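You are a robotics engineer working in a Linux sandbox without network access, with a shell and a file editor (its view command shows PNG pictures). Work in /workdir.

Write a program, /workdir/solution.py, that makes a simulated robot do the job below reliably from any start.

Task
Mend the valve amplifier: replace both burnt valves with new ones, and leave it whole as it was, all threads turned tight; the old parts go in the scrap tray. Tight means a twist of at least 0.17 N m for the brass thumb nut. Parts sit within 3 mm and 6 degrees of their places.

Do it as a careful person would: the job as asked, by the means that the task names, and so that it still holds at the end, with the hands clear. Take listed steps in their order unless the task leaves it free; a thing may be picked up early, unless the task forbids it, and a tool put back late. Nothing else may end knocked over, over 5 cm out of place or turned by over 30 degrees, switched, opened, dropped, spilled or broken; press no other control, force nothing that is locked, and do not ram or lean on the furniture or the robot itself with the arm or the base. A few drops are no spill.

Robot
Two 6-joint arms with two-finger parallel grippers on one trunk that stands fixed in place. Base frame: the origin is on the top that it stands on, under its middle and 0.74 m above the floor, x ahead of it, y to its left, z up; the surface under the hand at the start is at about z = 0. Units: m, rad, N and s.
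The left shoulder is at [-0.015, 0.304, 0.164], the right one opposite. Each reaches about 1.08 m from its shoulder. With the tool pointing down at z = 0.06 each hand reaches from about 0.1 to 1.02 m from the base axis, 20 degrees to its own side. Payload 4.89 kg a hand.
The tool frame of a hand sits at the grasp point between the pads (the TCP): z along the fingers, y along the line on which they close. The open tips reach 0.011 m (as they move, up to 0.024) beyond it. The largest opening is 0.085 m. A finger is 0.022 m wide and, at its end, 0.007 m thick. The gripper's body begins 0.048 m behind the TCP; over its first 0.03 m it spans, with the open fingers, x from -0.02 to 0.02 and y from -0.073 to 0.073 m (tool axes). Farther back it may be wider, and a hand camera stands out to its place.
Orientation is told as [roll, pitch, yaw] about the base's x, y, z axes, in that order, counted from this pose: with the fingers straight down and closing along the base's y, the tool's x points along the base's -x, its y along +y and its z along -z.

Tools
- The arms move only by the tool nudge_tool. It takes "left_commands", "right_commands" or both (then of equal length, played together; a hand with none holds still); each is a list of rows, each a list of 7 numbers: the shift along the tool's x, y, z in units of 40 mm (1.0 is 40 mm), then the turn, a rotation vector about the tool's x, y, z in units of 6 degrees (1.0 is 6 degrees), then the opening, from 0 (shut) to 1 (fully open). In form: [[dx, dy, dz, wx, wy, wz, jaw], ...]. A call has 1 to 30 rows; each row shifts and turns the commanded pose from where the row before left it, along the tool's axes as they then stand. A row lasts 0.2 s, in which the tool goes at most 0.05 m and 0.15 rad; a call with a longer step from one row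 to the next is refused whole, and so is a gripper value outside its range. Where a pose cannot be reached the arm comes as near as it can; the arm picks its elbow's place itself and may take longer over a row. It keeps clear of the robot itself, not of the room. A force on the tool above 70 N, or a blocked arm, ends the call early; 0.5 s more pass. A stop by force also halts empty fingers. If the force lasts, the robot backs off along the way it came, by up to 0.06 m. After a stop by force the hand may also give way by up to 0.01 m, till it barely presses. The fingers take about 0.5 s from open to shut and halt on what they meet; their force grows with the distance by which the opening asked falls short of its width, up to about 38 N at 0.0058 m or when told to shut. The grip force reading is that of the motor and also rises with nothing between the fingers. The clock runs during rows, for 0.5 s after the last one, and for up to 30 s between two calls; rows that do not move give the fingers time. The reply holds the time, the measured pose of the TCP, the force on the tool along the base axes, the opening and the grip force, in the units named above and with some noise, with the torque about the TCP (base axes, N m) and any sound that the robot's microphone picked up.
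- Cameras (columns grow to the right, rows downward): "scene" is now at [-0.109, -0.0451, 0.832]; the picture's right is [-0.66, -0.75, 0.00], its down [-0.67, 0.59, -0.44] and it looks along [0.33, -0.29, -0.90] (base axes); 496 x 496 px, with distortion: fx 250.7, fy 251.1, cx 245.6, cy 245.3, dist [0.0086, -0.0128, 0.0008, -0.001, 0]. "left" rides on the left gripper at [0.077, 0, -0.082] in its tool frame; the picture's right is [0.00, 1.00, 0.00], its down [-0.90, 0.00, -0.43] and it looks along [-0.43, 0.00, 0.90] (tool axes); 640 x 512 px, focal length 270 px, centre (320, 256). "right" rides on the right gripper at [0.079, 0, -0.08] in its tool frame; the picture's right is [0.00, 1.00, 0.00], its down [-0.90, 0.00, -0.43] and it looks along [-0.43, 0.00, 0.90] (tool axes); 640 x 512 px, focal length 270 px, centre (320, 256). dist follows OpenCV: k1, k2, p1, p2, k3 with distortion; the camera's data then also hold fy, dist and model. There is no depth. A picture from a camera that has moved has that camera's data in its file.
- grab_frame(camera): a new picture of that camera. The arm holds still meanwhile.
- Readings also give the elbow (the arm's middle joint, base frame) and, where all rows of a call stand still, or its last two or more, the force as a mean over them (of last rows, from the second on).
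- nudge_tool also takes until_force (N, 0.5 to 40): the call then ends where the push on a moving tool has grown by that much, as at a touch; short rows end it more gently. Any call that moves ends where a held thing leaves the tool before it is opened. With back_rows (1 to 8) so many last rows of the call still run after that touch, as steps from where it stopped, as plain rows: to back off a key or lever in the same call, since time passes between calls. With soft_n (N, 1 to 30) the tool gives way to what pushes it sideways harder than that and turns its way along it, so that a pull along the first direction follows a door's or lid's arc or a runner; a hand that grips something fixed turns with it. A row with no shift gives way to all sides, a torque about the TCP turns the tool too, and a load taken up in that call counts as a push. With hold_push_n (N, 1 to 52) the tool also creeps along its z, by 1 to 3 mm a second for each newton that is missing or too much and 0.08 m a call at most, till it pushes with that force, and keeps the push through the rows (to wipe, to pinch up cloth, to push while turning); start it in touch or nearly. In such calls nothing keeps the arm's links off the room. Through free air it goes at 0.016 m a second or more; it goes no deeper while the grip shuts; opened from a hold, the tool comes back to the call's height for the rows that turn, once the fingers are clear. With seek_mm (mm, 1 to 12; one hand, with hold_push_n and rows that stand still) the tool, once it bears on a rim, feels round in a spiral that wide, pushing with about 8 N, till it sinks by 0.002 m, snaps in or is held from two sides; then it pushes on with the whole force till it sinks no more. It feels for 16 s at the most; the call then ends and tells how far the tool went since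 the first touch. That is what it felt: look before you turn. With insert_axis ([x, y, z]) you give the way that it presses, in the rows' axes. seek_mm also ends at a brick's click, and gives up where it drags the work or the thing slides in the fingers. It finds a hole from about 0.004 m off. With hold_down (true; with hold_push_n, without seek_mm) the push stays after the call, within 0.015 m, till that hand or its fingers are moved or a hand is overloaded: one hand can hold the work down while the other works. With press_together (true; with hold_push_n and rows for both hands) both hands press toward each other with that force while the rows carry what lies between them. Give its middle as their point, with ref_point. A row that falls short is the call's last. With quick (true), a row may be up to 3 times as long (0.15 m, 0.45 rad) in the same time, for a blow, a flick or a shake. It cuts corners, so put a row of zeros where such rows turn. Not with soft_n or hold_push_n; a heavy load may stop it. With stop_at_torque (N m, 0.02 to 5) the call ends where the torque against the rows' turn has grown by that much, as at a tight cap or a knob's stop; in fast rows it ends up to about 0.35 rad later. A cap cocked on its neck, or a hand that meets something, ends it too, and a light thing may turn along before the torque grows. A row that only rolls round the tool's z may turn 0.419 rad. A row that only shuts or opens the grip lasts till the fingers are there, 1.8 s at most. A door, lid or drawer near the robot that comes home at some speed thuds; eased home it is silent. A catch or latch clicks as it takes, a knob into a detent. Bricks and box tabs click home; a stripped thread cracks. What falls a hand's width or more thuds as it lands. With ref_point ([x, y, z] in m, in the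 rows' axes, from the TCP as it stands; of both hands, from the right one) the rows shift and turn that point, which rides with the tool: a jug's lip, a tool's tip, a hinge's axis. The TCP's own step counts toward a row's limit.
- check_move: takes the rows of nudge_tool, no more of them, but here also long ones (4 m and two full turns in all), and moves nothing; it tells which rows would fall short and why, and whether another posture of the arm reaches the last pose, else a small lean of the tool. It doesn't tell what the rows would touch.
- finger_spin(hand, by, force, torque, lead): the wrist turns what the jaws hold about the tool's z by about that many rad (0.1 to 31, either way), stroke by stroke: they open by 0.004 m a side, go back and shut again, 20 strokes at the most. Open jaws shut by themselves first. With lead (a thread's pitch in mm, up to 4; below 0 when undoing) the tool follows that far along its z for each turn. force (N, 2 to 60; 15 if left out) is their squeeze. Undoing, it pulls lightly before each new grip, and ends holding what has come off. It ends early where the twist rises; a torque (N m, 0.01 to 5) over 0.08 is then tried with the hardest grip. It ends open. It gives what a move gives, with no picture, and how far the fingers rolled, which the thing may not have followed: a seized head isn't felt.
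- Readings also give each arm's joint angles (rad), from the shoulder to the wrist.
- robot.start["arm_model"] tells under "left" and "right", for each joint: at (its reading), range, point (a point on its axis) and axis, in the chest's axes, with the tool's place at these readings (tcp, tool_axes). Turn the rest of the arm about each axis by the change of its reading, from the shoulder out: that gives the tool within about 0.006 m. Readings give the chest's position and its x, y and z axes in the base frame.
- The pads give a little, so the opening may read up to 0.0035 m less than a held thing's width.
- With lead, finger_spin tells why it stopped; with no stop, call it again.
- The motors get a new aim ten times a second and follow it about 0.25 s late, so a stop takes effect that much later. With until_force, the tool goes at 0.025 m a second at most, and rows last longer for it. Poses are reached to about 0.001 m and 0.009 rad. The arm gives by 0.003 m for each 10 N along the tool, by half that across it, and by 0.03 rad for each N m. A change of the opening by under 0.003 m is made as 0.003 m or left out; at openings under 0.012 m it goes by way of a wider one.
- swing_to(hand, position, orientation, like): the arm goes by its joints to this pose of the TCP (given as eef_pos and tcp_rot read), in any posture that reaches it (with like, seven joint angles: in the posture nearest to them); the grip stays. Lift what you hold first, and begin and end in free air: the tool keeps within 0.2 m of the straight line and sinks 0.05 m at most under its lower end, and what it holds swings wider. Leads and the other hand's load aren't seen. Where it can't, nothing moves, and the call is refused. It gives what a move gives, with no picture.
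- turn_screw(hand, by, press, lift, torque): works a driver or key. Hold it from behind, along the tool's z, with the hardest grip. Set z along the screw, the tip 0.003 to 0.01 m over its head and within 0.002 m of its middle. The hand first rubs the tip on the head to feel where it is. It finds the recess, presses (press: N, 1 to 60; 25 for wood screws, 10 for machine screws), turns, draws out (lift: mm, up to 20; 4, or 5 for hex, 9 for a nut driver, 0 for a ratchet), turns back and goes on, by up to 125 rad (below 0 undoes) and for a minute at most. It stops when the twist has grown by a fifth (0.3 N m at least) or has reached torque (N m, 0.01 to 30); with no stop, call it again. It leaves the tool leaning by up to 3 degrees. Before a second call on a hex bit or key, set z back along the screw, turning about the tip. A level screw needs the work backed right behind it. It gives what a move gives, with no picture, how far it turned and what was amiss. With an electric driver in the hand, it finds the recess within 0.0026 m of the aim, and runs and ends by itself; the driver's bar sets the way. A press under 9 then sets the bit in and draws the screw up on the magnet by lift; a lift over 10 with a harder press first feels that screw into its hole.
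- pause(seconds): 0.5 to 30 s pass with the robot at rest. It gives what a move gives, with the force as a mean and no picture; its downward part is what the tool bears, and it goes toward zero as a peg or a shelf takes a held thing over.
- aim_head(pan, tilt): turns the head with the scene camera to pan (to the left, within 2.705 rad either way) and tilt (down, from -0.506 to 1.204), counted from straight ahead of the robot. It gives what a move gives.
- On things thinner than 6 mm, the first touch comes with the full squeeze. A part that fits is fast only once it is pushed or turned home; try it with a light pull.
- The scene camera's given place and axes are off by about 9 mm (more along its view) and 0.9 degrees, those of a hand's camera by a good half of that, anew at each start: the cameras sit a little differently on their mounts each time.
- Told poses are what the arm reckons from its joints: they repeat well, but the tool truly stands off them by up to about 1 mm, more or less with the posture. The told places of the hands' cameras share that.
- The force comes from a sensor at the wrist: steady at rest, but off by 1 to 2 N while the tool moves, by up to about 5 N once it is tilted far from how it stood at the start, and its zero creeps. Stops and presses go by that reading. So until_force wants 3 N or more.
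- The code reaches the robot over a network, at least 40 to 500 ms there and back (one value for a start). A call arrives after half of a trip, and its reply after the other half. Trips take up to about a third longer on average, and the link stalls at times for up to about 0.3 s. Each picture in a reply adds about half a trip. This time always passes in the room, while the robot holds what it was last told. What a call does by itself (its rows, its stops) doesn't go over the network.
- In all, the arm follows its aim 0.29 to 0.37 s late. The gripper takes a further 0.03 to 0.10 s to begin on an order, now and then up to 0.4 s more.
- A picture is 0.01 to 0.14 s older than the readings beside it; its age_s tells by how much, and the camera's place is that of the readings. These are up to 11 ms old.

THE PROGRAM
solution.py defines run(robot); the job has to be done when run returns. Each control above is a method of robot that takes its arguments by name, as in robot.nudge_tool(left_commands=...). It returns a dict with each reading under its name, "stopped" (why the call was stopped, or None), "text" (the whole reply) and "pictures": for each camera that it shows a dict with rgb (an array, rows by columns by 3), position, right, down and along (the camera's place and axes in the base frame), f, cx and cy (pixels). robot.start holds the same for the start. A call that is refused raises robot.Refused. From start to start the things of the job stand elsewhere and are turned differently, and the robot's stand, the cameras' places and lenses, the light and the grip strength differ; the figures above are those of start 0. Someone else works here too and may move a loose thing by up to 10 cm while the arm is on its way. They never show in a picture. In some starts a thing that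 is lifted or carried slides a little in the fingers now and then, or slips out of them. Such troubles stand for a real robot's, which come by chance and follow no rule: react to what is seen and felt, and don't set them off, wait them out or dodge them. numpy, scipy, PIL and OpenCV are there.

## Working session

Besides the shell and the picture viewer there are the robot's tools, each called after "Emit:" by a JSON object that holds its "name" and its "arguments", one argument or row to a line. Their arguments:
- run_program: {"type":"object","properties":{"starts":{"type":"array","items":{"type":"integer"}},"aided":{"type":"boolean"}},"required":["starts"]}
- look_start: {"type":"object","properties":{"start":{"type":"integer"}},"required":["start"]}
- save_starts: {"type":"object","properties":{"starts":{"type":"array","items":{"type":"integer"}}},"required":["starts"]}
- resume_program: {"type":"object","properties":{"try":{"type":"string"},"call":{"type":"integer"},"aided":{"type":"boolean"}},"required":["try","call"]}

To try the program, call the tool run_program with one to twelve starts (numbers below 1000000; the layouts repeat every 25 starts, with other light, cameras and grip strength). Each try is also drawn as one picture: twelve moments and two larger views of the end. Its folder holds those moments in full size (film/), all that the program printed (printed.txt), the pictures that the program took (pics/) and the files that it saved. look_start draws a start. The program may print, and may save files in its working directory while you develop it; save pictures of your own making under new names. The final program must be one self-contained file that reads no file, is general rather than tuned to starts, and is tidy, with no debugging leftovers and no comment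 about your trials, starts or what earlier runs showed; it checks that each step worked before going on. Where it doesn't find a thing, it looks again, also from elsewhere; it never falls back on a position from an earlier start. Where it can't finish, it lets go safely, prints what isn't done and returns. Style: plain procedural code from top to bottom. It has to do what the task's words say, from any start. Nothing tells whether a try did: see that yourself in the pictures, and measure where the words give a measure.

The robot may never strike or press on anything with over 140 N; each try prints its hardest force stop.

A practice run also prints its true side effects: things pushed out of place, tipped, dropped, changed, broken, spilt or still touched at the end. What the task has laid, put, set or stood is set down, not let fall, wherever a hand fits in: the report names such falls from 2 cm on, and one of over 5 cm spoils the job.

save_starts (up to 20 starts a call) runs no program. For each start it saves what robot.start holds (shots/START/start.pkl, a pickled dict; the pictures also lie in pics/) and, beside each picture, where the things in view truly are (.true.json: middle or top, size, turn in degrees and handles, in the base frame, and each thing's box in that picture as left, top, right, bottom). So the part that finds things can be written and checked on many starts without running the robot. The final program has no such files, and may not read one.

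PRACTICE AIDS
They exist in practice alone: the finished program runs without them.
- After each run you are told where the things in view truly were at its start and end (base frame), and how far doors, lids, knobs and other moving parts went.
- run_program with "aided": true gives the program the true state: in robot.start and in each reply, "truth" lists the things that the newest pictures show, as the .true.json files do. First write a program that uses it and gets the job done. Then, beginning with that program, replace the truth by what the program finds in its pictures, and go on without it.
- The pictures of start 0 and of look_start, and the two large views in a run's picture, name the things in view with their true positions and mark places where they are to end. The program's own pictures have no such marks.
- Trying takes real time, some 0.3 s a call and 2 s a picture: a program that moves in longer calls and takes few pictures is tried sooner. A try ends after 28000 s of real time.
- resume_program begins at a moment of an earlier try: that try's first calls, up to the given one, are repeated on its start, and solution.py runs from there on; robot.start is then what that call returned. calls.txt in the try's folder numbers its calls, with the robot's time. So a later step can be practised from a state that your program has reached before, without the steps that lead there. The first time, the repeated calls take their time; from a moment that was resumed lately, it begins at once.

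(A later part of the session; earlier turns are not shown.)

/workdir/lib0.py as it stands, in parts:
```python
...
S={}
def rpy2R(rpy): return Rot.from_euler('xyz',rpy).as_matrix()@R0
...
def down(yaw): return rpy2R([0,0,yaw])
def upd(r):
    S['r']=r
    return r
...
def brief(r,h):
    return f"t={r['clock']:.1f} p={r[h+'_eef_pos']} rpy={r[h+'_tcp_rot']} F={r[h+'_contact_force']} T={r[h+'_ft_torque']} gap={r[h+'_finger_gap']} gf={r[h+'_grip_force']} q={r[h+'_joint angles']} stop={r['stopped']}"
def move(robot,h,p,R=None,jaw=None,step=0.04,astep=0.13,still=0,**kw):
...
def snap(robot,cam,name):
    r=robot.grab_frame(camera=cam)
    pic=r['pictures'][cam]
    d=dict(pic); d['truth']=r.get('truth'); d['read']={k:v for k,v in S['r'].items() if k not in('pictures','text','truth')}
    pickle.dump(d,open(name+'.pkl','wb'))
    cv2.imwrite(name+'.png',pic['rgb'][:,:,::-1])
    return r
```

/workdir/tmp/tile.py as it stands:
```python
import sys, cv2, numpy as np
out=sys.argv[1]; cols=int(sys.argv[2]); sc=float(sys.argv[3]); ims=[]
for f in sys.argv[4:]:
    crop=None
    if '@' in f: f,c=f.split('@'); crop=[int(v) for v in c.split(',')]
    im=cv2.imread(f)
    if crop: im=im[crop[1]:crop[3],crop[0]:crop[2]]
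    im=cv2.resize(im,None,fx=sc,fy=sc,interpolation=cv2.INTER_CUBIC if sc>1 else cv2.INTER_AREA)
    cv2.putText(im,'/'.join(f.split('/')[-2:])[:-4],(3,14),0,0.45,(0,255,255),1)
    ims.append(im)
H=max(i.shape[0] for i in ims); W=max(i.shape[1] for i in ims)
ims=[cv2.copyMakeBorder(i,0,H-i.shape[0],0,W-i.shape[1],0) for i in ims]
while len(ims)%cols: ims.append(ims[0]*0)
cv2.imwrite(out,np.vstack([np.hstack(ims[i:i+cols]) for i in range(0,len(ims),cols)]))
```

View /workdir/tmp/a.png

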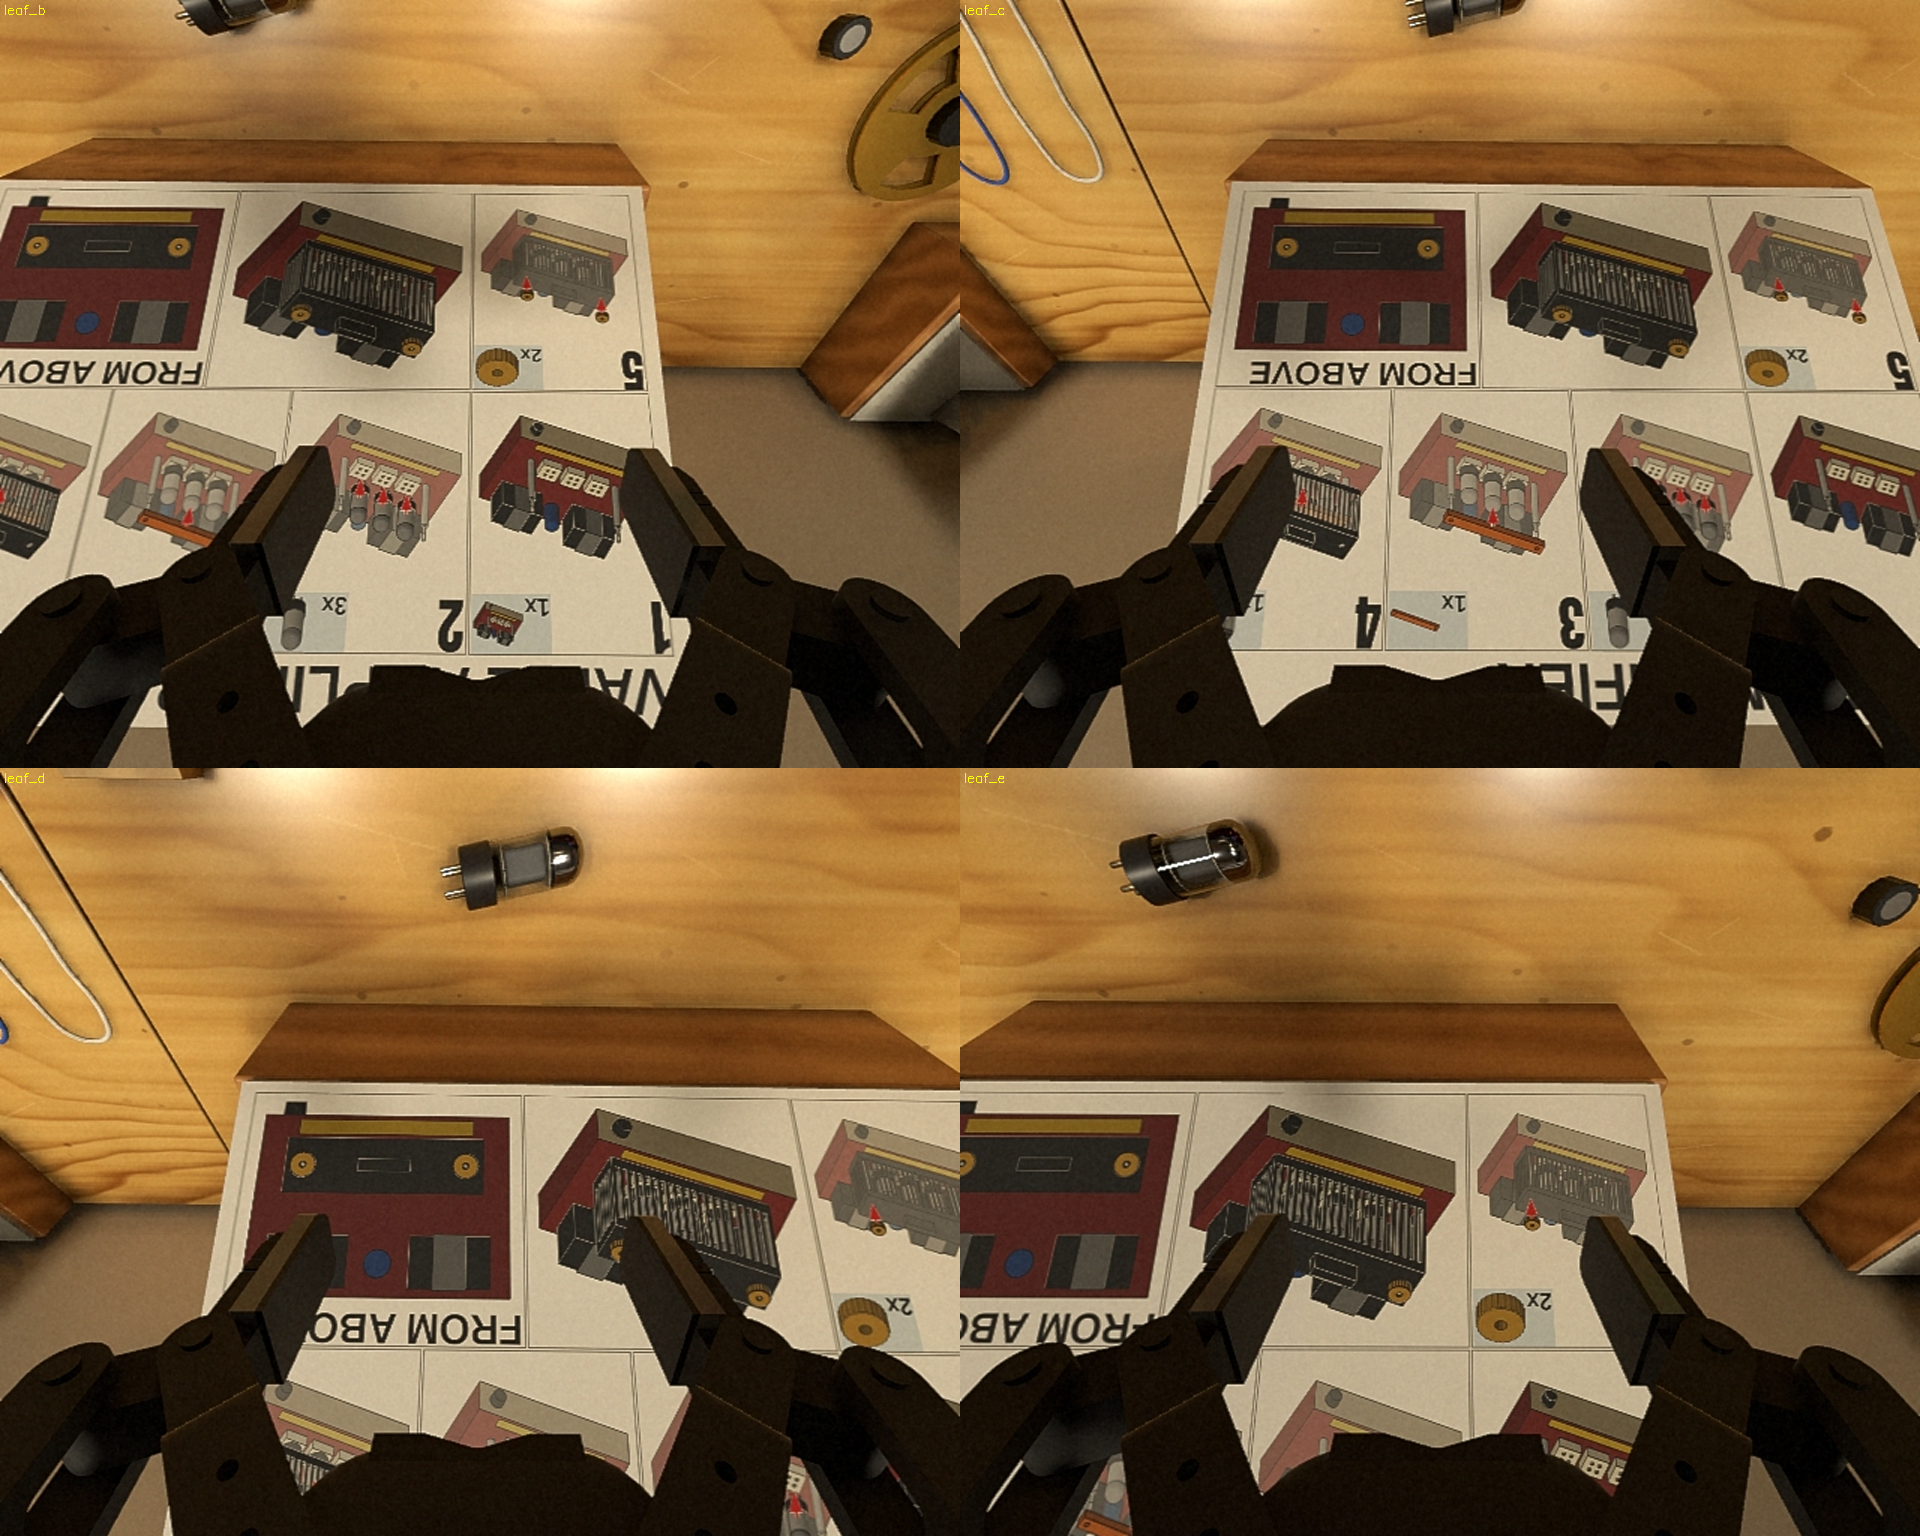

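View /workdir/tmp/b.png

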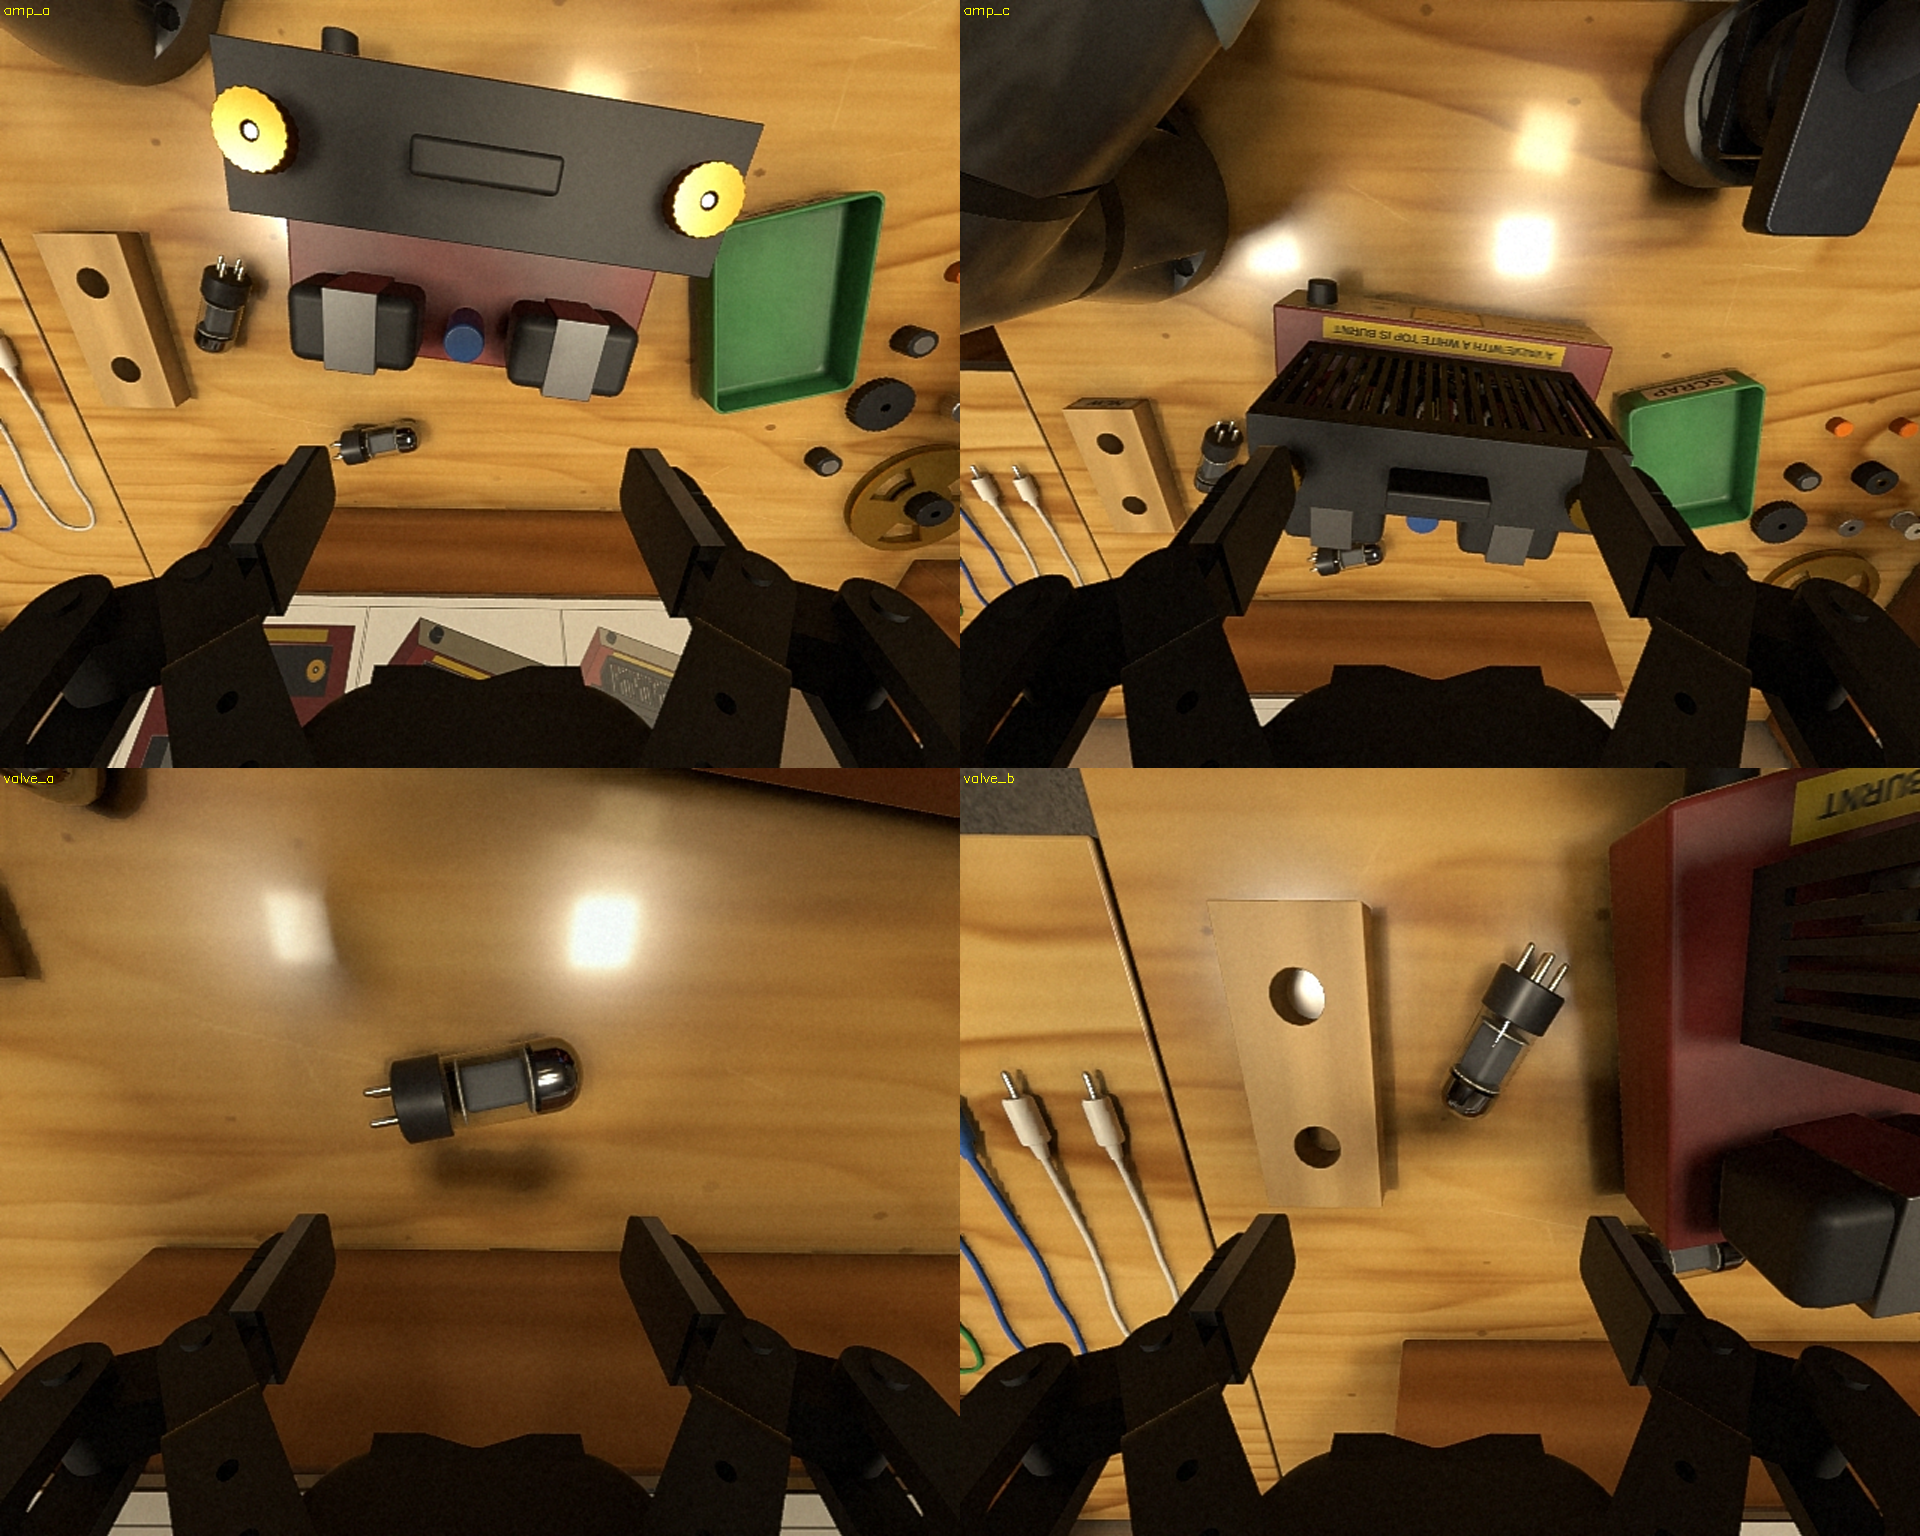

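```bash
cd /workdir; cat > tmp/chk.py <<'E'
import pickle, numpy as np
exec(open('lib0.py').read())
np.set_printoptions(precision=4,suppress=True,linewidth=200)
for s in range(25):
    d=pickle.load(open(f'shots/{s}/start.pkl','rb'))
    o=f'{s:2d} '
    for h in ['left','right']:
        p=d['pictures'][h]; R=rpy2R(d[h+'_tcp_rot']); t=np.array(d[h+'_eef_pos'])
        o+=f"{R.T@(p['position']-t)} {R.T@p['along']} f={p['f']} {p['cx']},{p['cy']} {p.get('dist')} {p['rgb'].shape[:2]} | "
    print(o, d['pictures']['scene']['f'], d['right_joint angles'][:2])
E
python3 tmp/chk.py
cd runs/003_start6; python3 ../../tmp/tile.py ../../tmp/a.png 2 5 valve_a.png@220,150,420,290 valve_b.png@280,100,440,250 leaf_b.png@200,260,430,390 leaf_c.png@270,260,430,390
```

```text
 0 [ 0.0768 -0.0003 -0.0813] [-0.4305 -0.0008  0.9025] f=270.4 320.0,256.0 None (512, 640) | [ 0.0791  0.0002 -0.0803] [-0.431  -0.0012  0.9023] f=270.4 320.0,256.0 None (512, 640) |  250.7 [-0.047, -0.688]
 1 [ 0.077   0.0001 -0.0814] [-0.4307  0.0008  0.9025] f=270.4 320.0,256.0 None (512, 640) | [ 0.0766 -0.0005 -0.0814] [-0.4307  0.0002  0.9025] f=270.4 320.0,256.0 None (512, 640) |  226.7 [-1.545, 0.038]
 2 [ 0.077  -0.0002 -0.081 ] [-0.433  -0.001   0.9013] f=270.4 320.0,256.0 None (512, 640) | [ 0.0767  0.0002 -0.0814] [-0.4318 -0.0002  0.9019] f=270.4 320.0,256.0 None (512, 640) |  225.1 [-1.545, -0.229]
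 3 [ 0.0769  0.     -0.0809] [-0.4299  0.0008  0.9029] f=270.4 320.0,256.0 None (512, 640) | [ 0.0766 -0.0004 -0.0813] [-0.4296  0.0015  0.903 ] f=270.4 320.0,256.0 None (512, 640) |  224.2 [-0.11, -0.752]
 4 [ 0.077  -0.     -0.0815] [-0.4312 -0.001   0.9023] f=270.4 320.0,256.0 None (512, 640) | [ 0.0774  0.0001 -0.0816] [-0.4313  0.0001  0.9023] f=270.4 320.0,256.0 None (512, 640) |  232.3 [-0.211, -0.532]
 5 [ 0.0771 -0.0002 -0.0815] [-0.4299 -0.0008  0.9029] f=270.4 320.0,256.0 None (512, 640) | [ 0.077   0.0002 -0.0817] [-0.4304 -0.0013  0.9027] f=270.4 320.0,256.0 None (512, 640) |  258.5 [-1.262, 0.108]
 6 [ 0.077  -0.0003 -0.0812] [-0.4313  0.0024  0.9021] f=270.4 320.0,256.0 None (512, 640) | [ 0.0768 -0.0003 -0.0819] [-0.4308  0.0015  0.9025] f=270.4 320.0,256.0 None (512, 640) |  229.6 [0.009, -0.065]
 7 [ 0.077  -0.0001 -0.0813] [-0.4304 -0.0001  0.9027] f=270.4 320.0,256.0 None (512, 640) | [ 0.0766  0.0002 -0.0818] [-0.4305 -0.0006  0.9026] f=270.4 320.0,256.0 None (512, 640) |  251.1 [-0.099, -0.705]
 8 [ 0.0774 -0.0001 -0.0815] [-0.4308  0.0005  0.9024] f=270.4 320.0,256.0 None (512, 640) | [ 0.0772 -0.0001 -0.0815] [-0.4314 -0.0001  0.9022] f=270.4 320.0,256.0 None (512, 640) |  257.7 [0.009, -0.065]
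 9 [ 0.0771  0.     -0.0813] [-0.4293  0.0008  0.9032] f=270.4 320.0,256.0 None (512, 640) | [ 0.0768 -0.0005 -0.0815] [-0.429   0.0002  0.9033] f=270.4 320.0,256.0 None (512, 640) |  233.5 [0.25, -0.311]
10 [ 0.0768  0.0003 -0.081 ] [-0.431   0.0006  0.9024] f=270.4 320.0,256.0 None (512, 640) | [ 0.0771  0.0005 -0.0814] [-0.4298  0.0002  0.903 ] f=270.4 320.0,256.0 None (512, 640) |  218.0 [0.009, -0.066]
11 [ 0.0768 -0.0001 -0.081 ] [-0.4322  0.0003  0.9018] f=270.4 320.0,256.0 None (512, 640) | [ 0.0768  0.0002 -0.0814] [-0.4317 -0.0003  0.9021] f=270.4 320.0,256.0 None (512, 640) |  222.8 [-0.159, -0.801]
12 [ 0.0771 -0.0001 -0.0809] [-0.4294  0.0009  0.903 ] f=270.4 320.0,256.0 None (512, 640) | [ 0.0771 -0.0002 -0.0815] [-0.4282  0.0003  0.9037] f=270.4 320.0,256.0 None (512, 640) |  222.8 [-0.632, -0.279]
13 [ 0.077  -0.0002 -0.0813] [-0.4295 -0.0019  0.903 ] f=270.4 320.0,256.0 None (512, 640) | [ 0.0765 -0.0001 -0.0815] [-0.4289 -0.0015  0.9034] f=270.4 320.0,256.0 None (512, 640) |  218.6 [-0.18, -0.717]
14 [ 0.077   0.0003 -0.0811] [-0.4303 -0.0004  0.9027] f=270.4 320.0,256.0 None (512, 640) | [ 0.0763 -0.0003 -0.0816] [-0.4303  0.0002  0.9027] f=270.4 320.0,256.0 None (512, 640) |  247.6 [-1.545, 0.023]
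15 [ 0.0768 -0.0001 -0.0812] [-0.4289  0.0004  0.9034] f=270.4 320.0,256.0 None (512, 640) | [ 0.0763 -0.0001 -0.0812] [-0.4303  0.      0.9027] f=270.4 320.0,256.0 None (512, 640) |  217.1 [-0.368, -0.436]
16 [ 0.0767 -0.0001 -0.0812] [-0.43   -0.      0.9029] f=270.4 320.0,256.0 None (512, 640) | [ 0.0775  0.0003 -0.0814] [-0.4302  0.0008  0.9028] f=270.4 320.0,256.0 None (512, 640) |  221.2 [-0.447, -0.466]
17 [ 0.0769  0.0003 -0.0814] [-0.4312 -0.0011  0.9023] f=270.4 320.0,256.0 None (512, 640) | [ 0.0773 -0.0001 -0.0814] [-0.4311 -0.0011  0.9023] f=270.4 320.0,256.0 None (512, 640) |  251.8 [-0.428, -0.072]
18 [ 0.077  -0.0002 -0.081 ] [-0.4309 -0.0001  0.9024] f=270.4 320.0,256.0 None (512, 640) | [ 0.0767  0.0001 -0.0813] [-0.4318  0.0001  0.9019] f=270.4 320.0,256.0 None (512, 640) |  257.4 [-0.403, -0.475]
19 [ 0.0753  0.0001 -0.0788] [-0.4305  0.0006  0.9026] f=270.4 320.0,256.0 None (512, 640) | [ 0.0772 -0.     -0.0814] [-0.4315  0.0001  0.9022] f=270.4 320.0,256.0 None (512, 640) |  231.5 [-0.325, -0.653]
20 [ 0.0771  0.0001 -0.0811] [-0.4308 -0.0009  0.9025] f=270.4 320.0,256.0 None (512, 640) | [ 0.0766 -0.0001 -0.0815] [-0.4312 -0.0002  0.9023] f=270.4 320.0,256.0 None (512, 640) |  217.8 [-0.501, -0.672]
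21 [ 0.0772 -0.0001 -0.0812] [-0.43   -0.0005  0.9029] f=270.4 320.0,256.0 None (512, 640) | [ 0.0766 -0.0002 -0.0813] [-0.4318 -0.0009  0.902 ] f=270.4 320.0,256.0 None (512, 640) |  217.4 [-0.094, -0.724]
22 [ 0.077  -0.0001 -0.0813] [-0.4306 -0.0003  0.9025] f=270.4 320.0,256.0 None (512, 640) | [ 0.0767 -0.     -0.0813] [-0.4319 -0.0005  0.9019] f=270.4 320.0,256.0 None (512, 640) |  236.0 [-0.749, -0.4]
23 [ 0.0768  0.0001 -0.0813] [-0.4308  0.0008  0.9025] f=270.4 320.0,256.0 None (512, 640) | [ 0.0774 -0.0001 -0.0812] [-0.4308  0.0019  0.9025] f=270.4 320.0,256.0 None (512, 640) |  263.1 [-1.243, 0.002]
24 [ 0.077   0.0002 -0.0812] [-0.4302  0.0019  0.9028] f=270.4 320.0,256.0 None (512, 640) | [ 0.077   0.0005 -0.0816] [-0.4294  0.0013  0.9031] f=270.4 320.0,256.0 None (512, 640) |  217.0 [0.009, -0.065]
```

View /workdir/tmp/a.png

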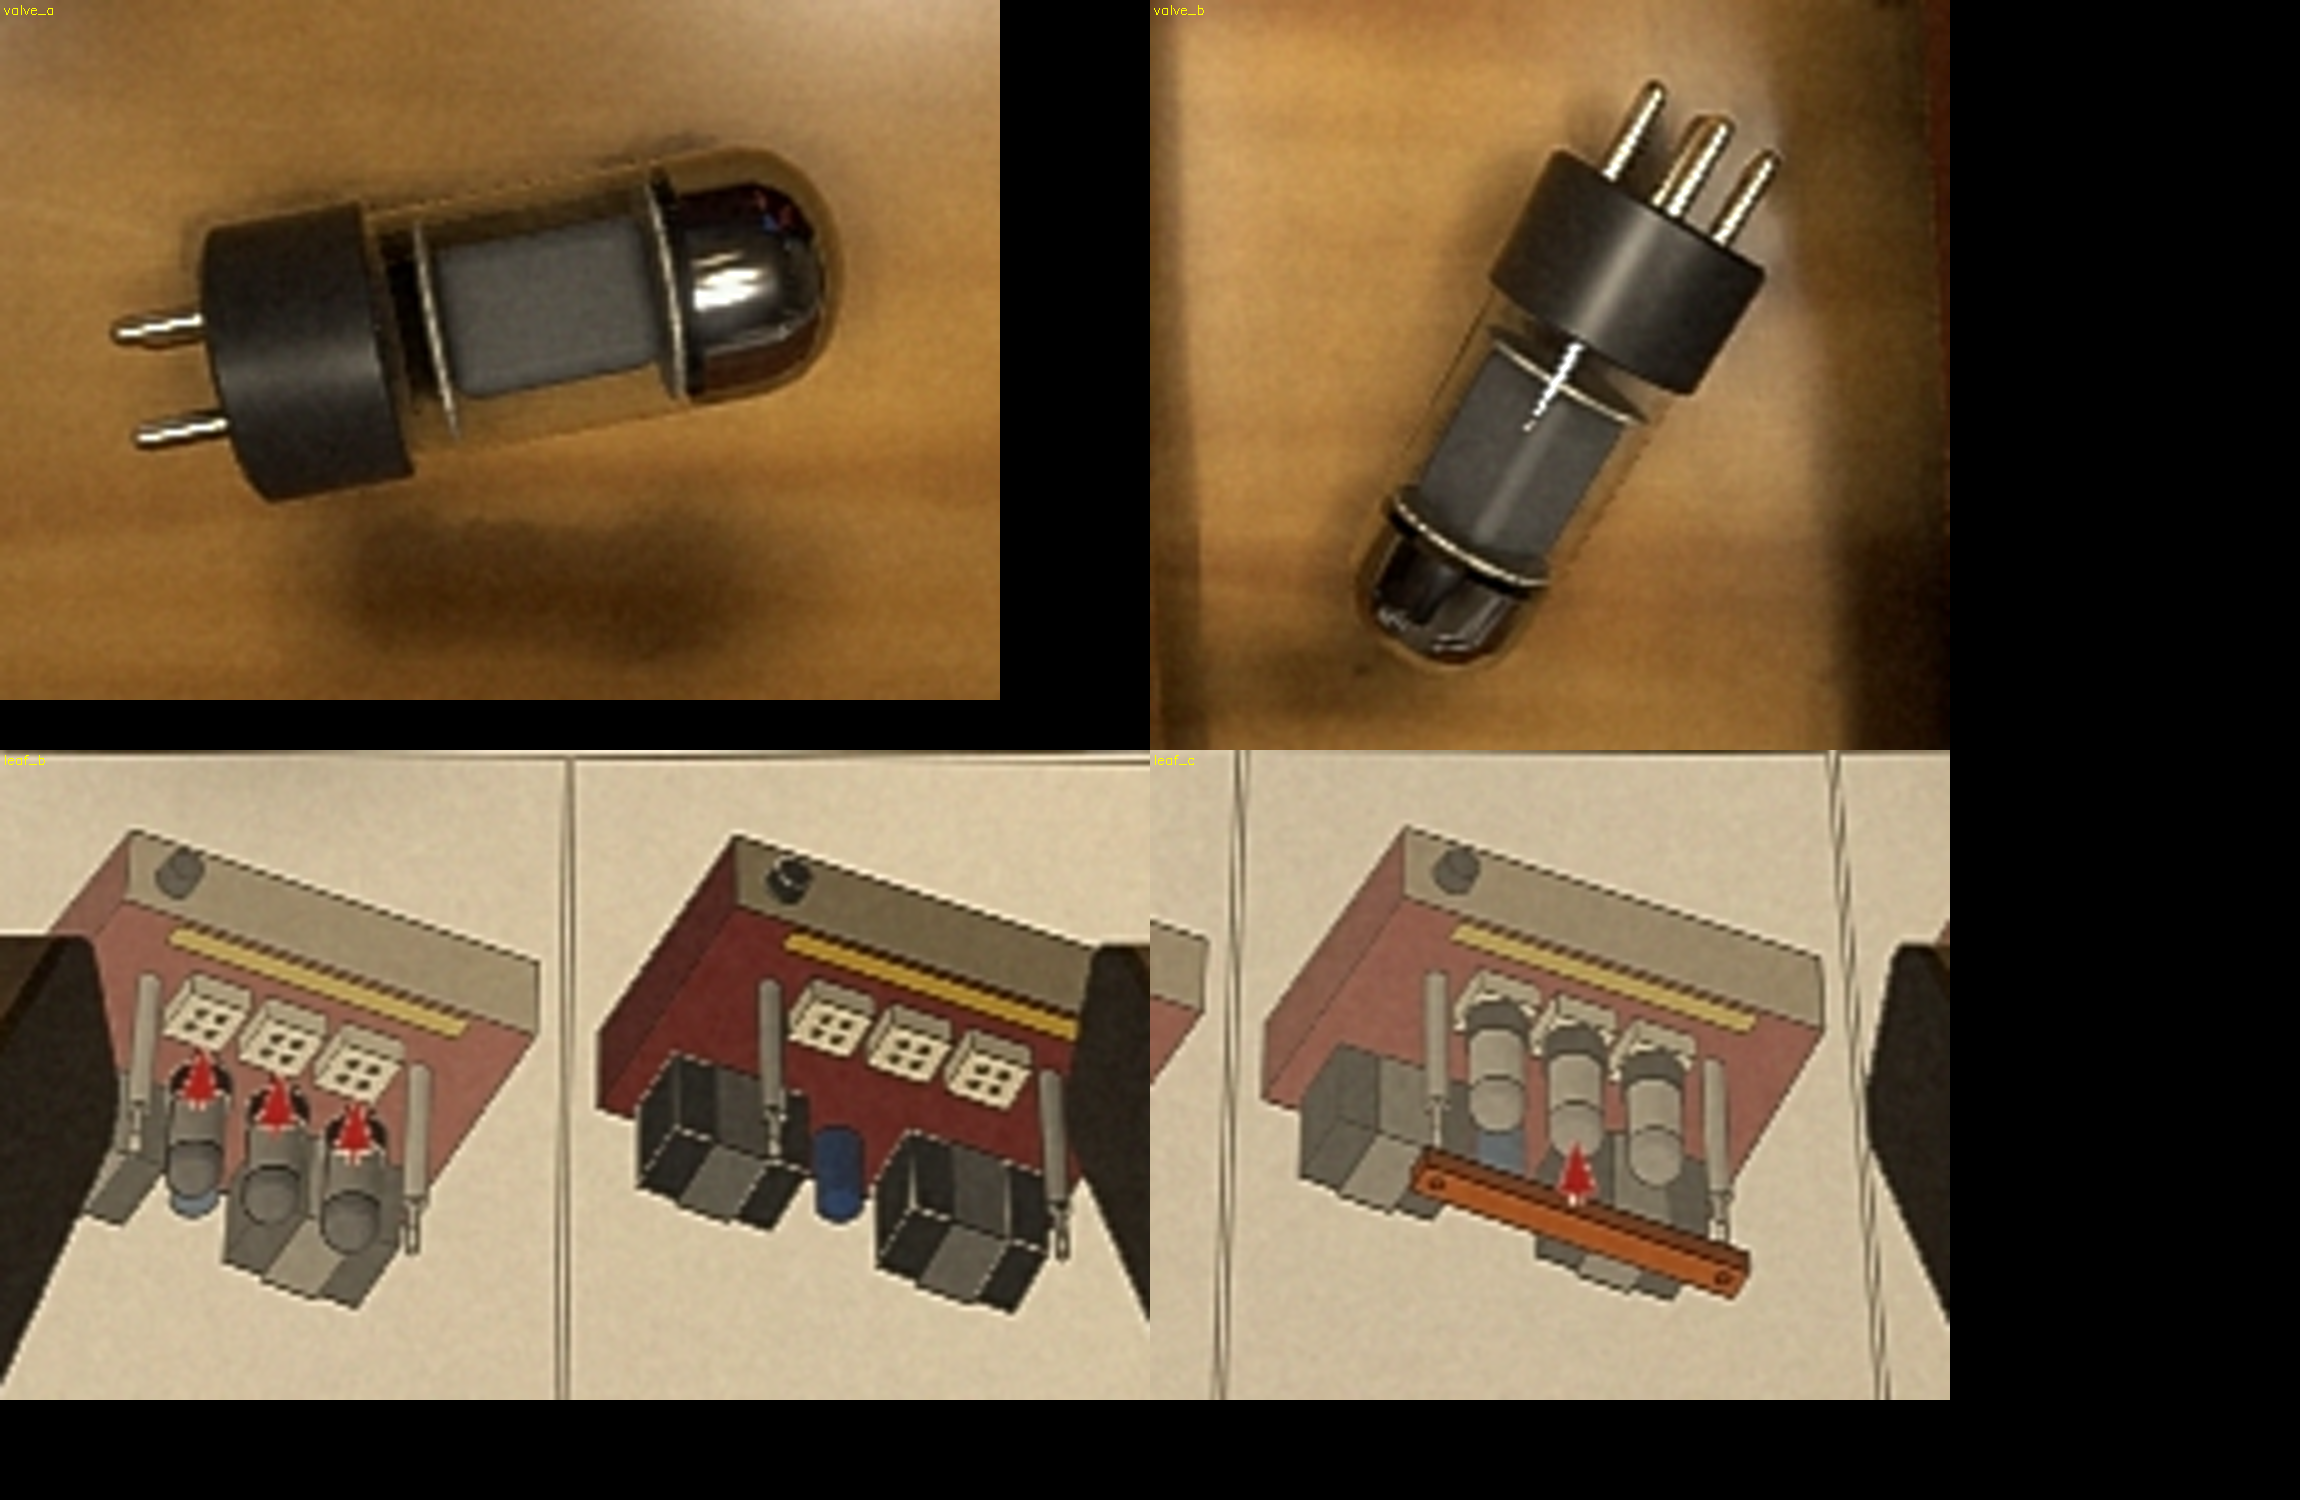

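```bash
cd /workdir; cat >> lib0.py <<'E'
def tr(r,*names):
    return [(t['name'],t.get('centre',t.get('top')),t.get('yaw'),t.get('tilt')) for t in (r.get('truth') or []) if any(n in t['name'] for n in names)]
def rows(robot,h,rws,**kw):
    r=upd(robot.nudge_tool(**{h+'_commands':rws},**kw)); S[h+'jaw']=rws[-1][6]
    print('rows',brief(r,h)); return r
def grip(robot,h,w):
    return rows(robot,h,[[0,0,0,0,0,0,w/0.085]])
def extra(r):
    return {k:v for k,v in r.items() if not k.startswith(('left_','right_','chest','head')) and k not in('text','pictures','truth','clock')}
E
cat > ex2.py <<'E'
def run(robot):
    upd(robot.start); h='right'
    move(robot,'left',[0.35,0.35,0.45])
    c=np.array([0.2745,-0.165]); a=np.radians(-105); u=np.array([np.cos(a),np.sin(a)])
    R=down(a+np.pi/2)
    move(robot,h,[0.40,-0.33,0.30],down(0))
    for i in range(3): rows(robot,h,[[0,0,0,0,0,0,1]]*2)
    for i in range(3): rows(robot,h,[[0.0125,0,0,0,0,0,1]])
    for i in range(3): move(robot,h,[0.40,-0.33,0.30],down(0))
    r=snap(robot,h,'v0'); print(tr(r,'valve','nut'))
    for w in (0.085,0.05,0.03,0.0):
        move(robot,h,[0.33,-0.36,0.04],down(0),jaw=w/0.085,still=3)
        r=move(robot,h,[0.33,-0.36,0.0],down(0),until_force=4); print(extra(r))
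        rows(robot,h,[[0,0,0,0,0,0,w/0.085]]*3)
    move(robot,h,[0.33,-0.36,0.30],down(0),jaw=1)
    for k,dy in enumerate((0,0.8,1.6,2.4,-0.8,-1.6,-2.4)):
        Rk=down(a+np.pi/2+dy)
        move(robot,h,np.r_[c,0.26]-Rk[:,0]*0.05,Rk); r=snap(robot,h,f'top{k}')
    print(tr(r,'valve','nut'))
    n=c+u*0.078
    move(robot,h,[*n,0.23],R,jaw=0.045/0.085); snap(robot,h,'nut0')
    move(robot,h,[*n,0.186],R,step=0.015); snap(robot,h,'nut1')
    r=upd(robot.finger_spin(hand=h,by=-3.0,lead=-1.0)); print(r['text'])
    r=snap(robot,h,'nut2'); print(tr(r,'nut'))
    r=upd(robot.finger_spin(hand=h,by=-12.0,lead=-1.0)); print(brief(r,h),extra(r))
    r=snap(robot,h,'nut3'); print(tr(r,'nut'))
E
cat lib0.py ex2.py > solution.py
```

```text
(no output)
```

Emit:
{"name": "run_program", "arguments": {
  "starts": [17],
  "aided": true
}}

```text
start 17: the program ran to its end; ended at 58 s after 47 calls; force stops 2, the hardest at 70 N; side effects: none; picture: runs/004_start17/film.png
truly, at the start (base frame, m): valve amplifier middle [0.301, -0.172, 0.086], turned -105.0 degrees; valve cage middle [0.274, -0.165, 0.117], turned -105.0 degrees; valve middle [0.437, -0.38, 0.015], turned 165.0 degrees; valve middle [0.274, -0.165, 0.099], turned -105.0 degrees; valve middle [0.195, -0.384, 0.015], turned -93.0 degrees; brass thumb nut middle [0.294, -0.09, 0.165], turned -105.0 degrees; brass thumb nut middle [0.254, -0.24, 0.165], turned -105.0 degrees; burnt valve middle [0.286, -0.123, 0.099], turned -105.0 degrees; burnt valve middle [0.263, -0.208, 0.099], turned -105.0 degrees; scrap tray top [0.309, 0.068, 0.004], turned -103.0 degrees; amplifier leaflet middle [0.585, -0.175, 0.233], turned -90.0 degrees
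truly, at the end (base frame, m): valve amplifier middle [0.301, -0.172, 0.086], turned -105.0 degrees; valve cage middle [0.274, -0.165, 0.117], turned -105.0 degrees; valve middle [0.437, -0.38, 0.015], turned 165.0 degrees; valve middle [0.274, -0.165, 0.099], turned -105.0 degrees; valve middle [0.195, -0.384, 0.015], turned -93.0 degrees; brass thumb nut middle [0.294, -0.09, 0.165], turned -105.0 degrees; brass thumb nut middle [0.254, -0.24, 0.165], turned -105.0 degrees; burnt valve middle [0.286, -0.123, 0.099], turned -105.0 degrees; burnt valve middle [0.263, -0.208, 0.099], turned -105.0 degrees; scrap tray top [0.309, 0.068, 0.004], turned -103.0 degrees; amplifier leaflet middle [0.585, -0.175, 0.233], turned -90.0 degrees; scrap tray middle [0.309, 0.068, 0.016], turned -103.0 degrees; valve holder middle [0.35, -0.432, 0.011], turned -90.0 degrees; guide roller middle [0.361, 0.35, 0.009], turned -90.0 degrees; capstan sleeve middle [0.301, 0.35, 0.009], turned -90.0 degrees; reel nut middle [0.361, 0.285, 0.007], turned -90.0 degrees
165, 0.117], -105.0, 0), ('valve', [0.437, -0.38, 0.015], 165.0, 93), ('valve', [0.274, -0.165, 0.099], -105.0, 0), ('valve', [0.195, -0.384, 0.015], -93.0, 93), ('brass thumb nut', [0.294, -0.09, 0.165], -105.0, 0), ('brass thumb nut', [0.254, -0.24, 0.165], -105.0, 0), ('burnt valve', [0.286, -0.123, 0.099], -105.0, 0), ('burnt valve', [0.263, -0.208, 0.099], -105.0, 0), ('valve holder', [0.35, -0.432, 0.011], -90.0, 0), ('reel nut', [0.361, 0.285, 0.007], -90.0, 0)]
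move right [ 0.2543 -0.2403  0.23  ] t=51.1 p=[0.263, -0.1617, 0.2599] rpy=[0.015, 0.005, -2.723] F=[0.1, 0.1, 0.2] T=[-0.01, 0.02, 0.02] gap=0.0451 gf=0.0 q=[0.497, -0.461, 0.0, 2.142, 1.684, 1.587, -3.061] stop=None
move right [ 0.2543 -0.2403  0.186 ] t=52.3 p=[0.2632, -0.1606, 0.26] rpy=[0.015, 0.005, -2.723] F=[-0.1, -0.3, 0.5] T=[0.03, -0.03, 0.01] gap=0.0451 gf=0.1 q=[0.499, -0.457, 0.0, 2.14, 1.686, 1.587, -3.06] stop=None
clock: 55.0
left_eef_pos: [0.3503, 0.3502, 0.4494]
left_tcp_rot: [0.0, 0.0, 0.002]
left_contact_force: [-0.1, -0.3, -0.3]
left_mean force: [0.16, -0.16, -0.38]
left_ft_torque: [0.06, -0.03, -0.01]
left_finger_gap: 0.0851
left_grip_force: 0.1
left_joint angles: [-0.23, -0.478, 0.0, 1.656, 1.178, 1.571, -0.229]
left_elbow: [-0.1291, 0.3689, 0.5411]
right_eef_pos: [0.2632, -0.1607, 0.26]
right_tcp_rot: [0.015, 0.005, -2.725]
right_contact_force: [-0.2, 0.1, 0.3]
right_mean force: [-0.19, 0.02, 0.2]
right_ft_torque: [-0.02, -0.03, 0.01]
right_finger_gap: 0.0
right_grip_force: 30.0
right_joint angles: [0.499, -0.459, 0.0, 2.14, 1.686, 1.587, -3.06]
right_elbow: [-0.1081, -0.5041, 0.5449]
chest position: [0.0, -0.0, 0.164]
chest axes: [[1.0, 0.0, 0.0], [0.0, 1.0, 0.0], [0.0, 0.0, 1.0]]
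head pan, tilt: [-0.232, 1.021]
stops so far: 2, the hardest at 70 N
fingers rolled: 0.0
strokes: 0
stopped: the jaws are shut, and hold nothing
[('brass thumb nut', [0.294, -0.09, 0.165], -105.0, 0), ('brass thumb nut', [0.254, -0.24, 0.165], -105.0, 0), ('reel nut', [0.361, 0.285, 0.007], -90.0, 0)]
t=57.5 p=[0.2632, -0.1607, 0.26] rpy=[0.015, 0.005, -2.725] F=[-0.4, 0.1, 0.2] T=[-0.01, -0.06, 0.01] gap=0.0 gf=30.0 q=[0.499, -0.459, 0.0, 2.14, 1.686, 1.587, -3.06] stop=the jaws are shut, and hold nothing {'stopped': 'the jaws are shut, and hold nothing', 'stops so far': '2, the hardest at 70 N', 'fingers rolled': 0.0, 'strokes': 0}
[('brass thumb nut', [0.294, -0.09, 0.165], -105.0, 0), ('brass thumb nut', [0.254, -0.24, 0.165], -105.0, 0), ('reel nut', [0.361, 0.285, 0.007], -90.0, 0)]
```

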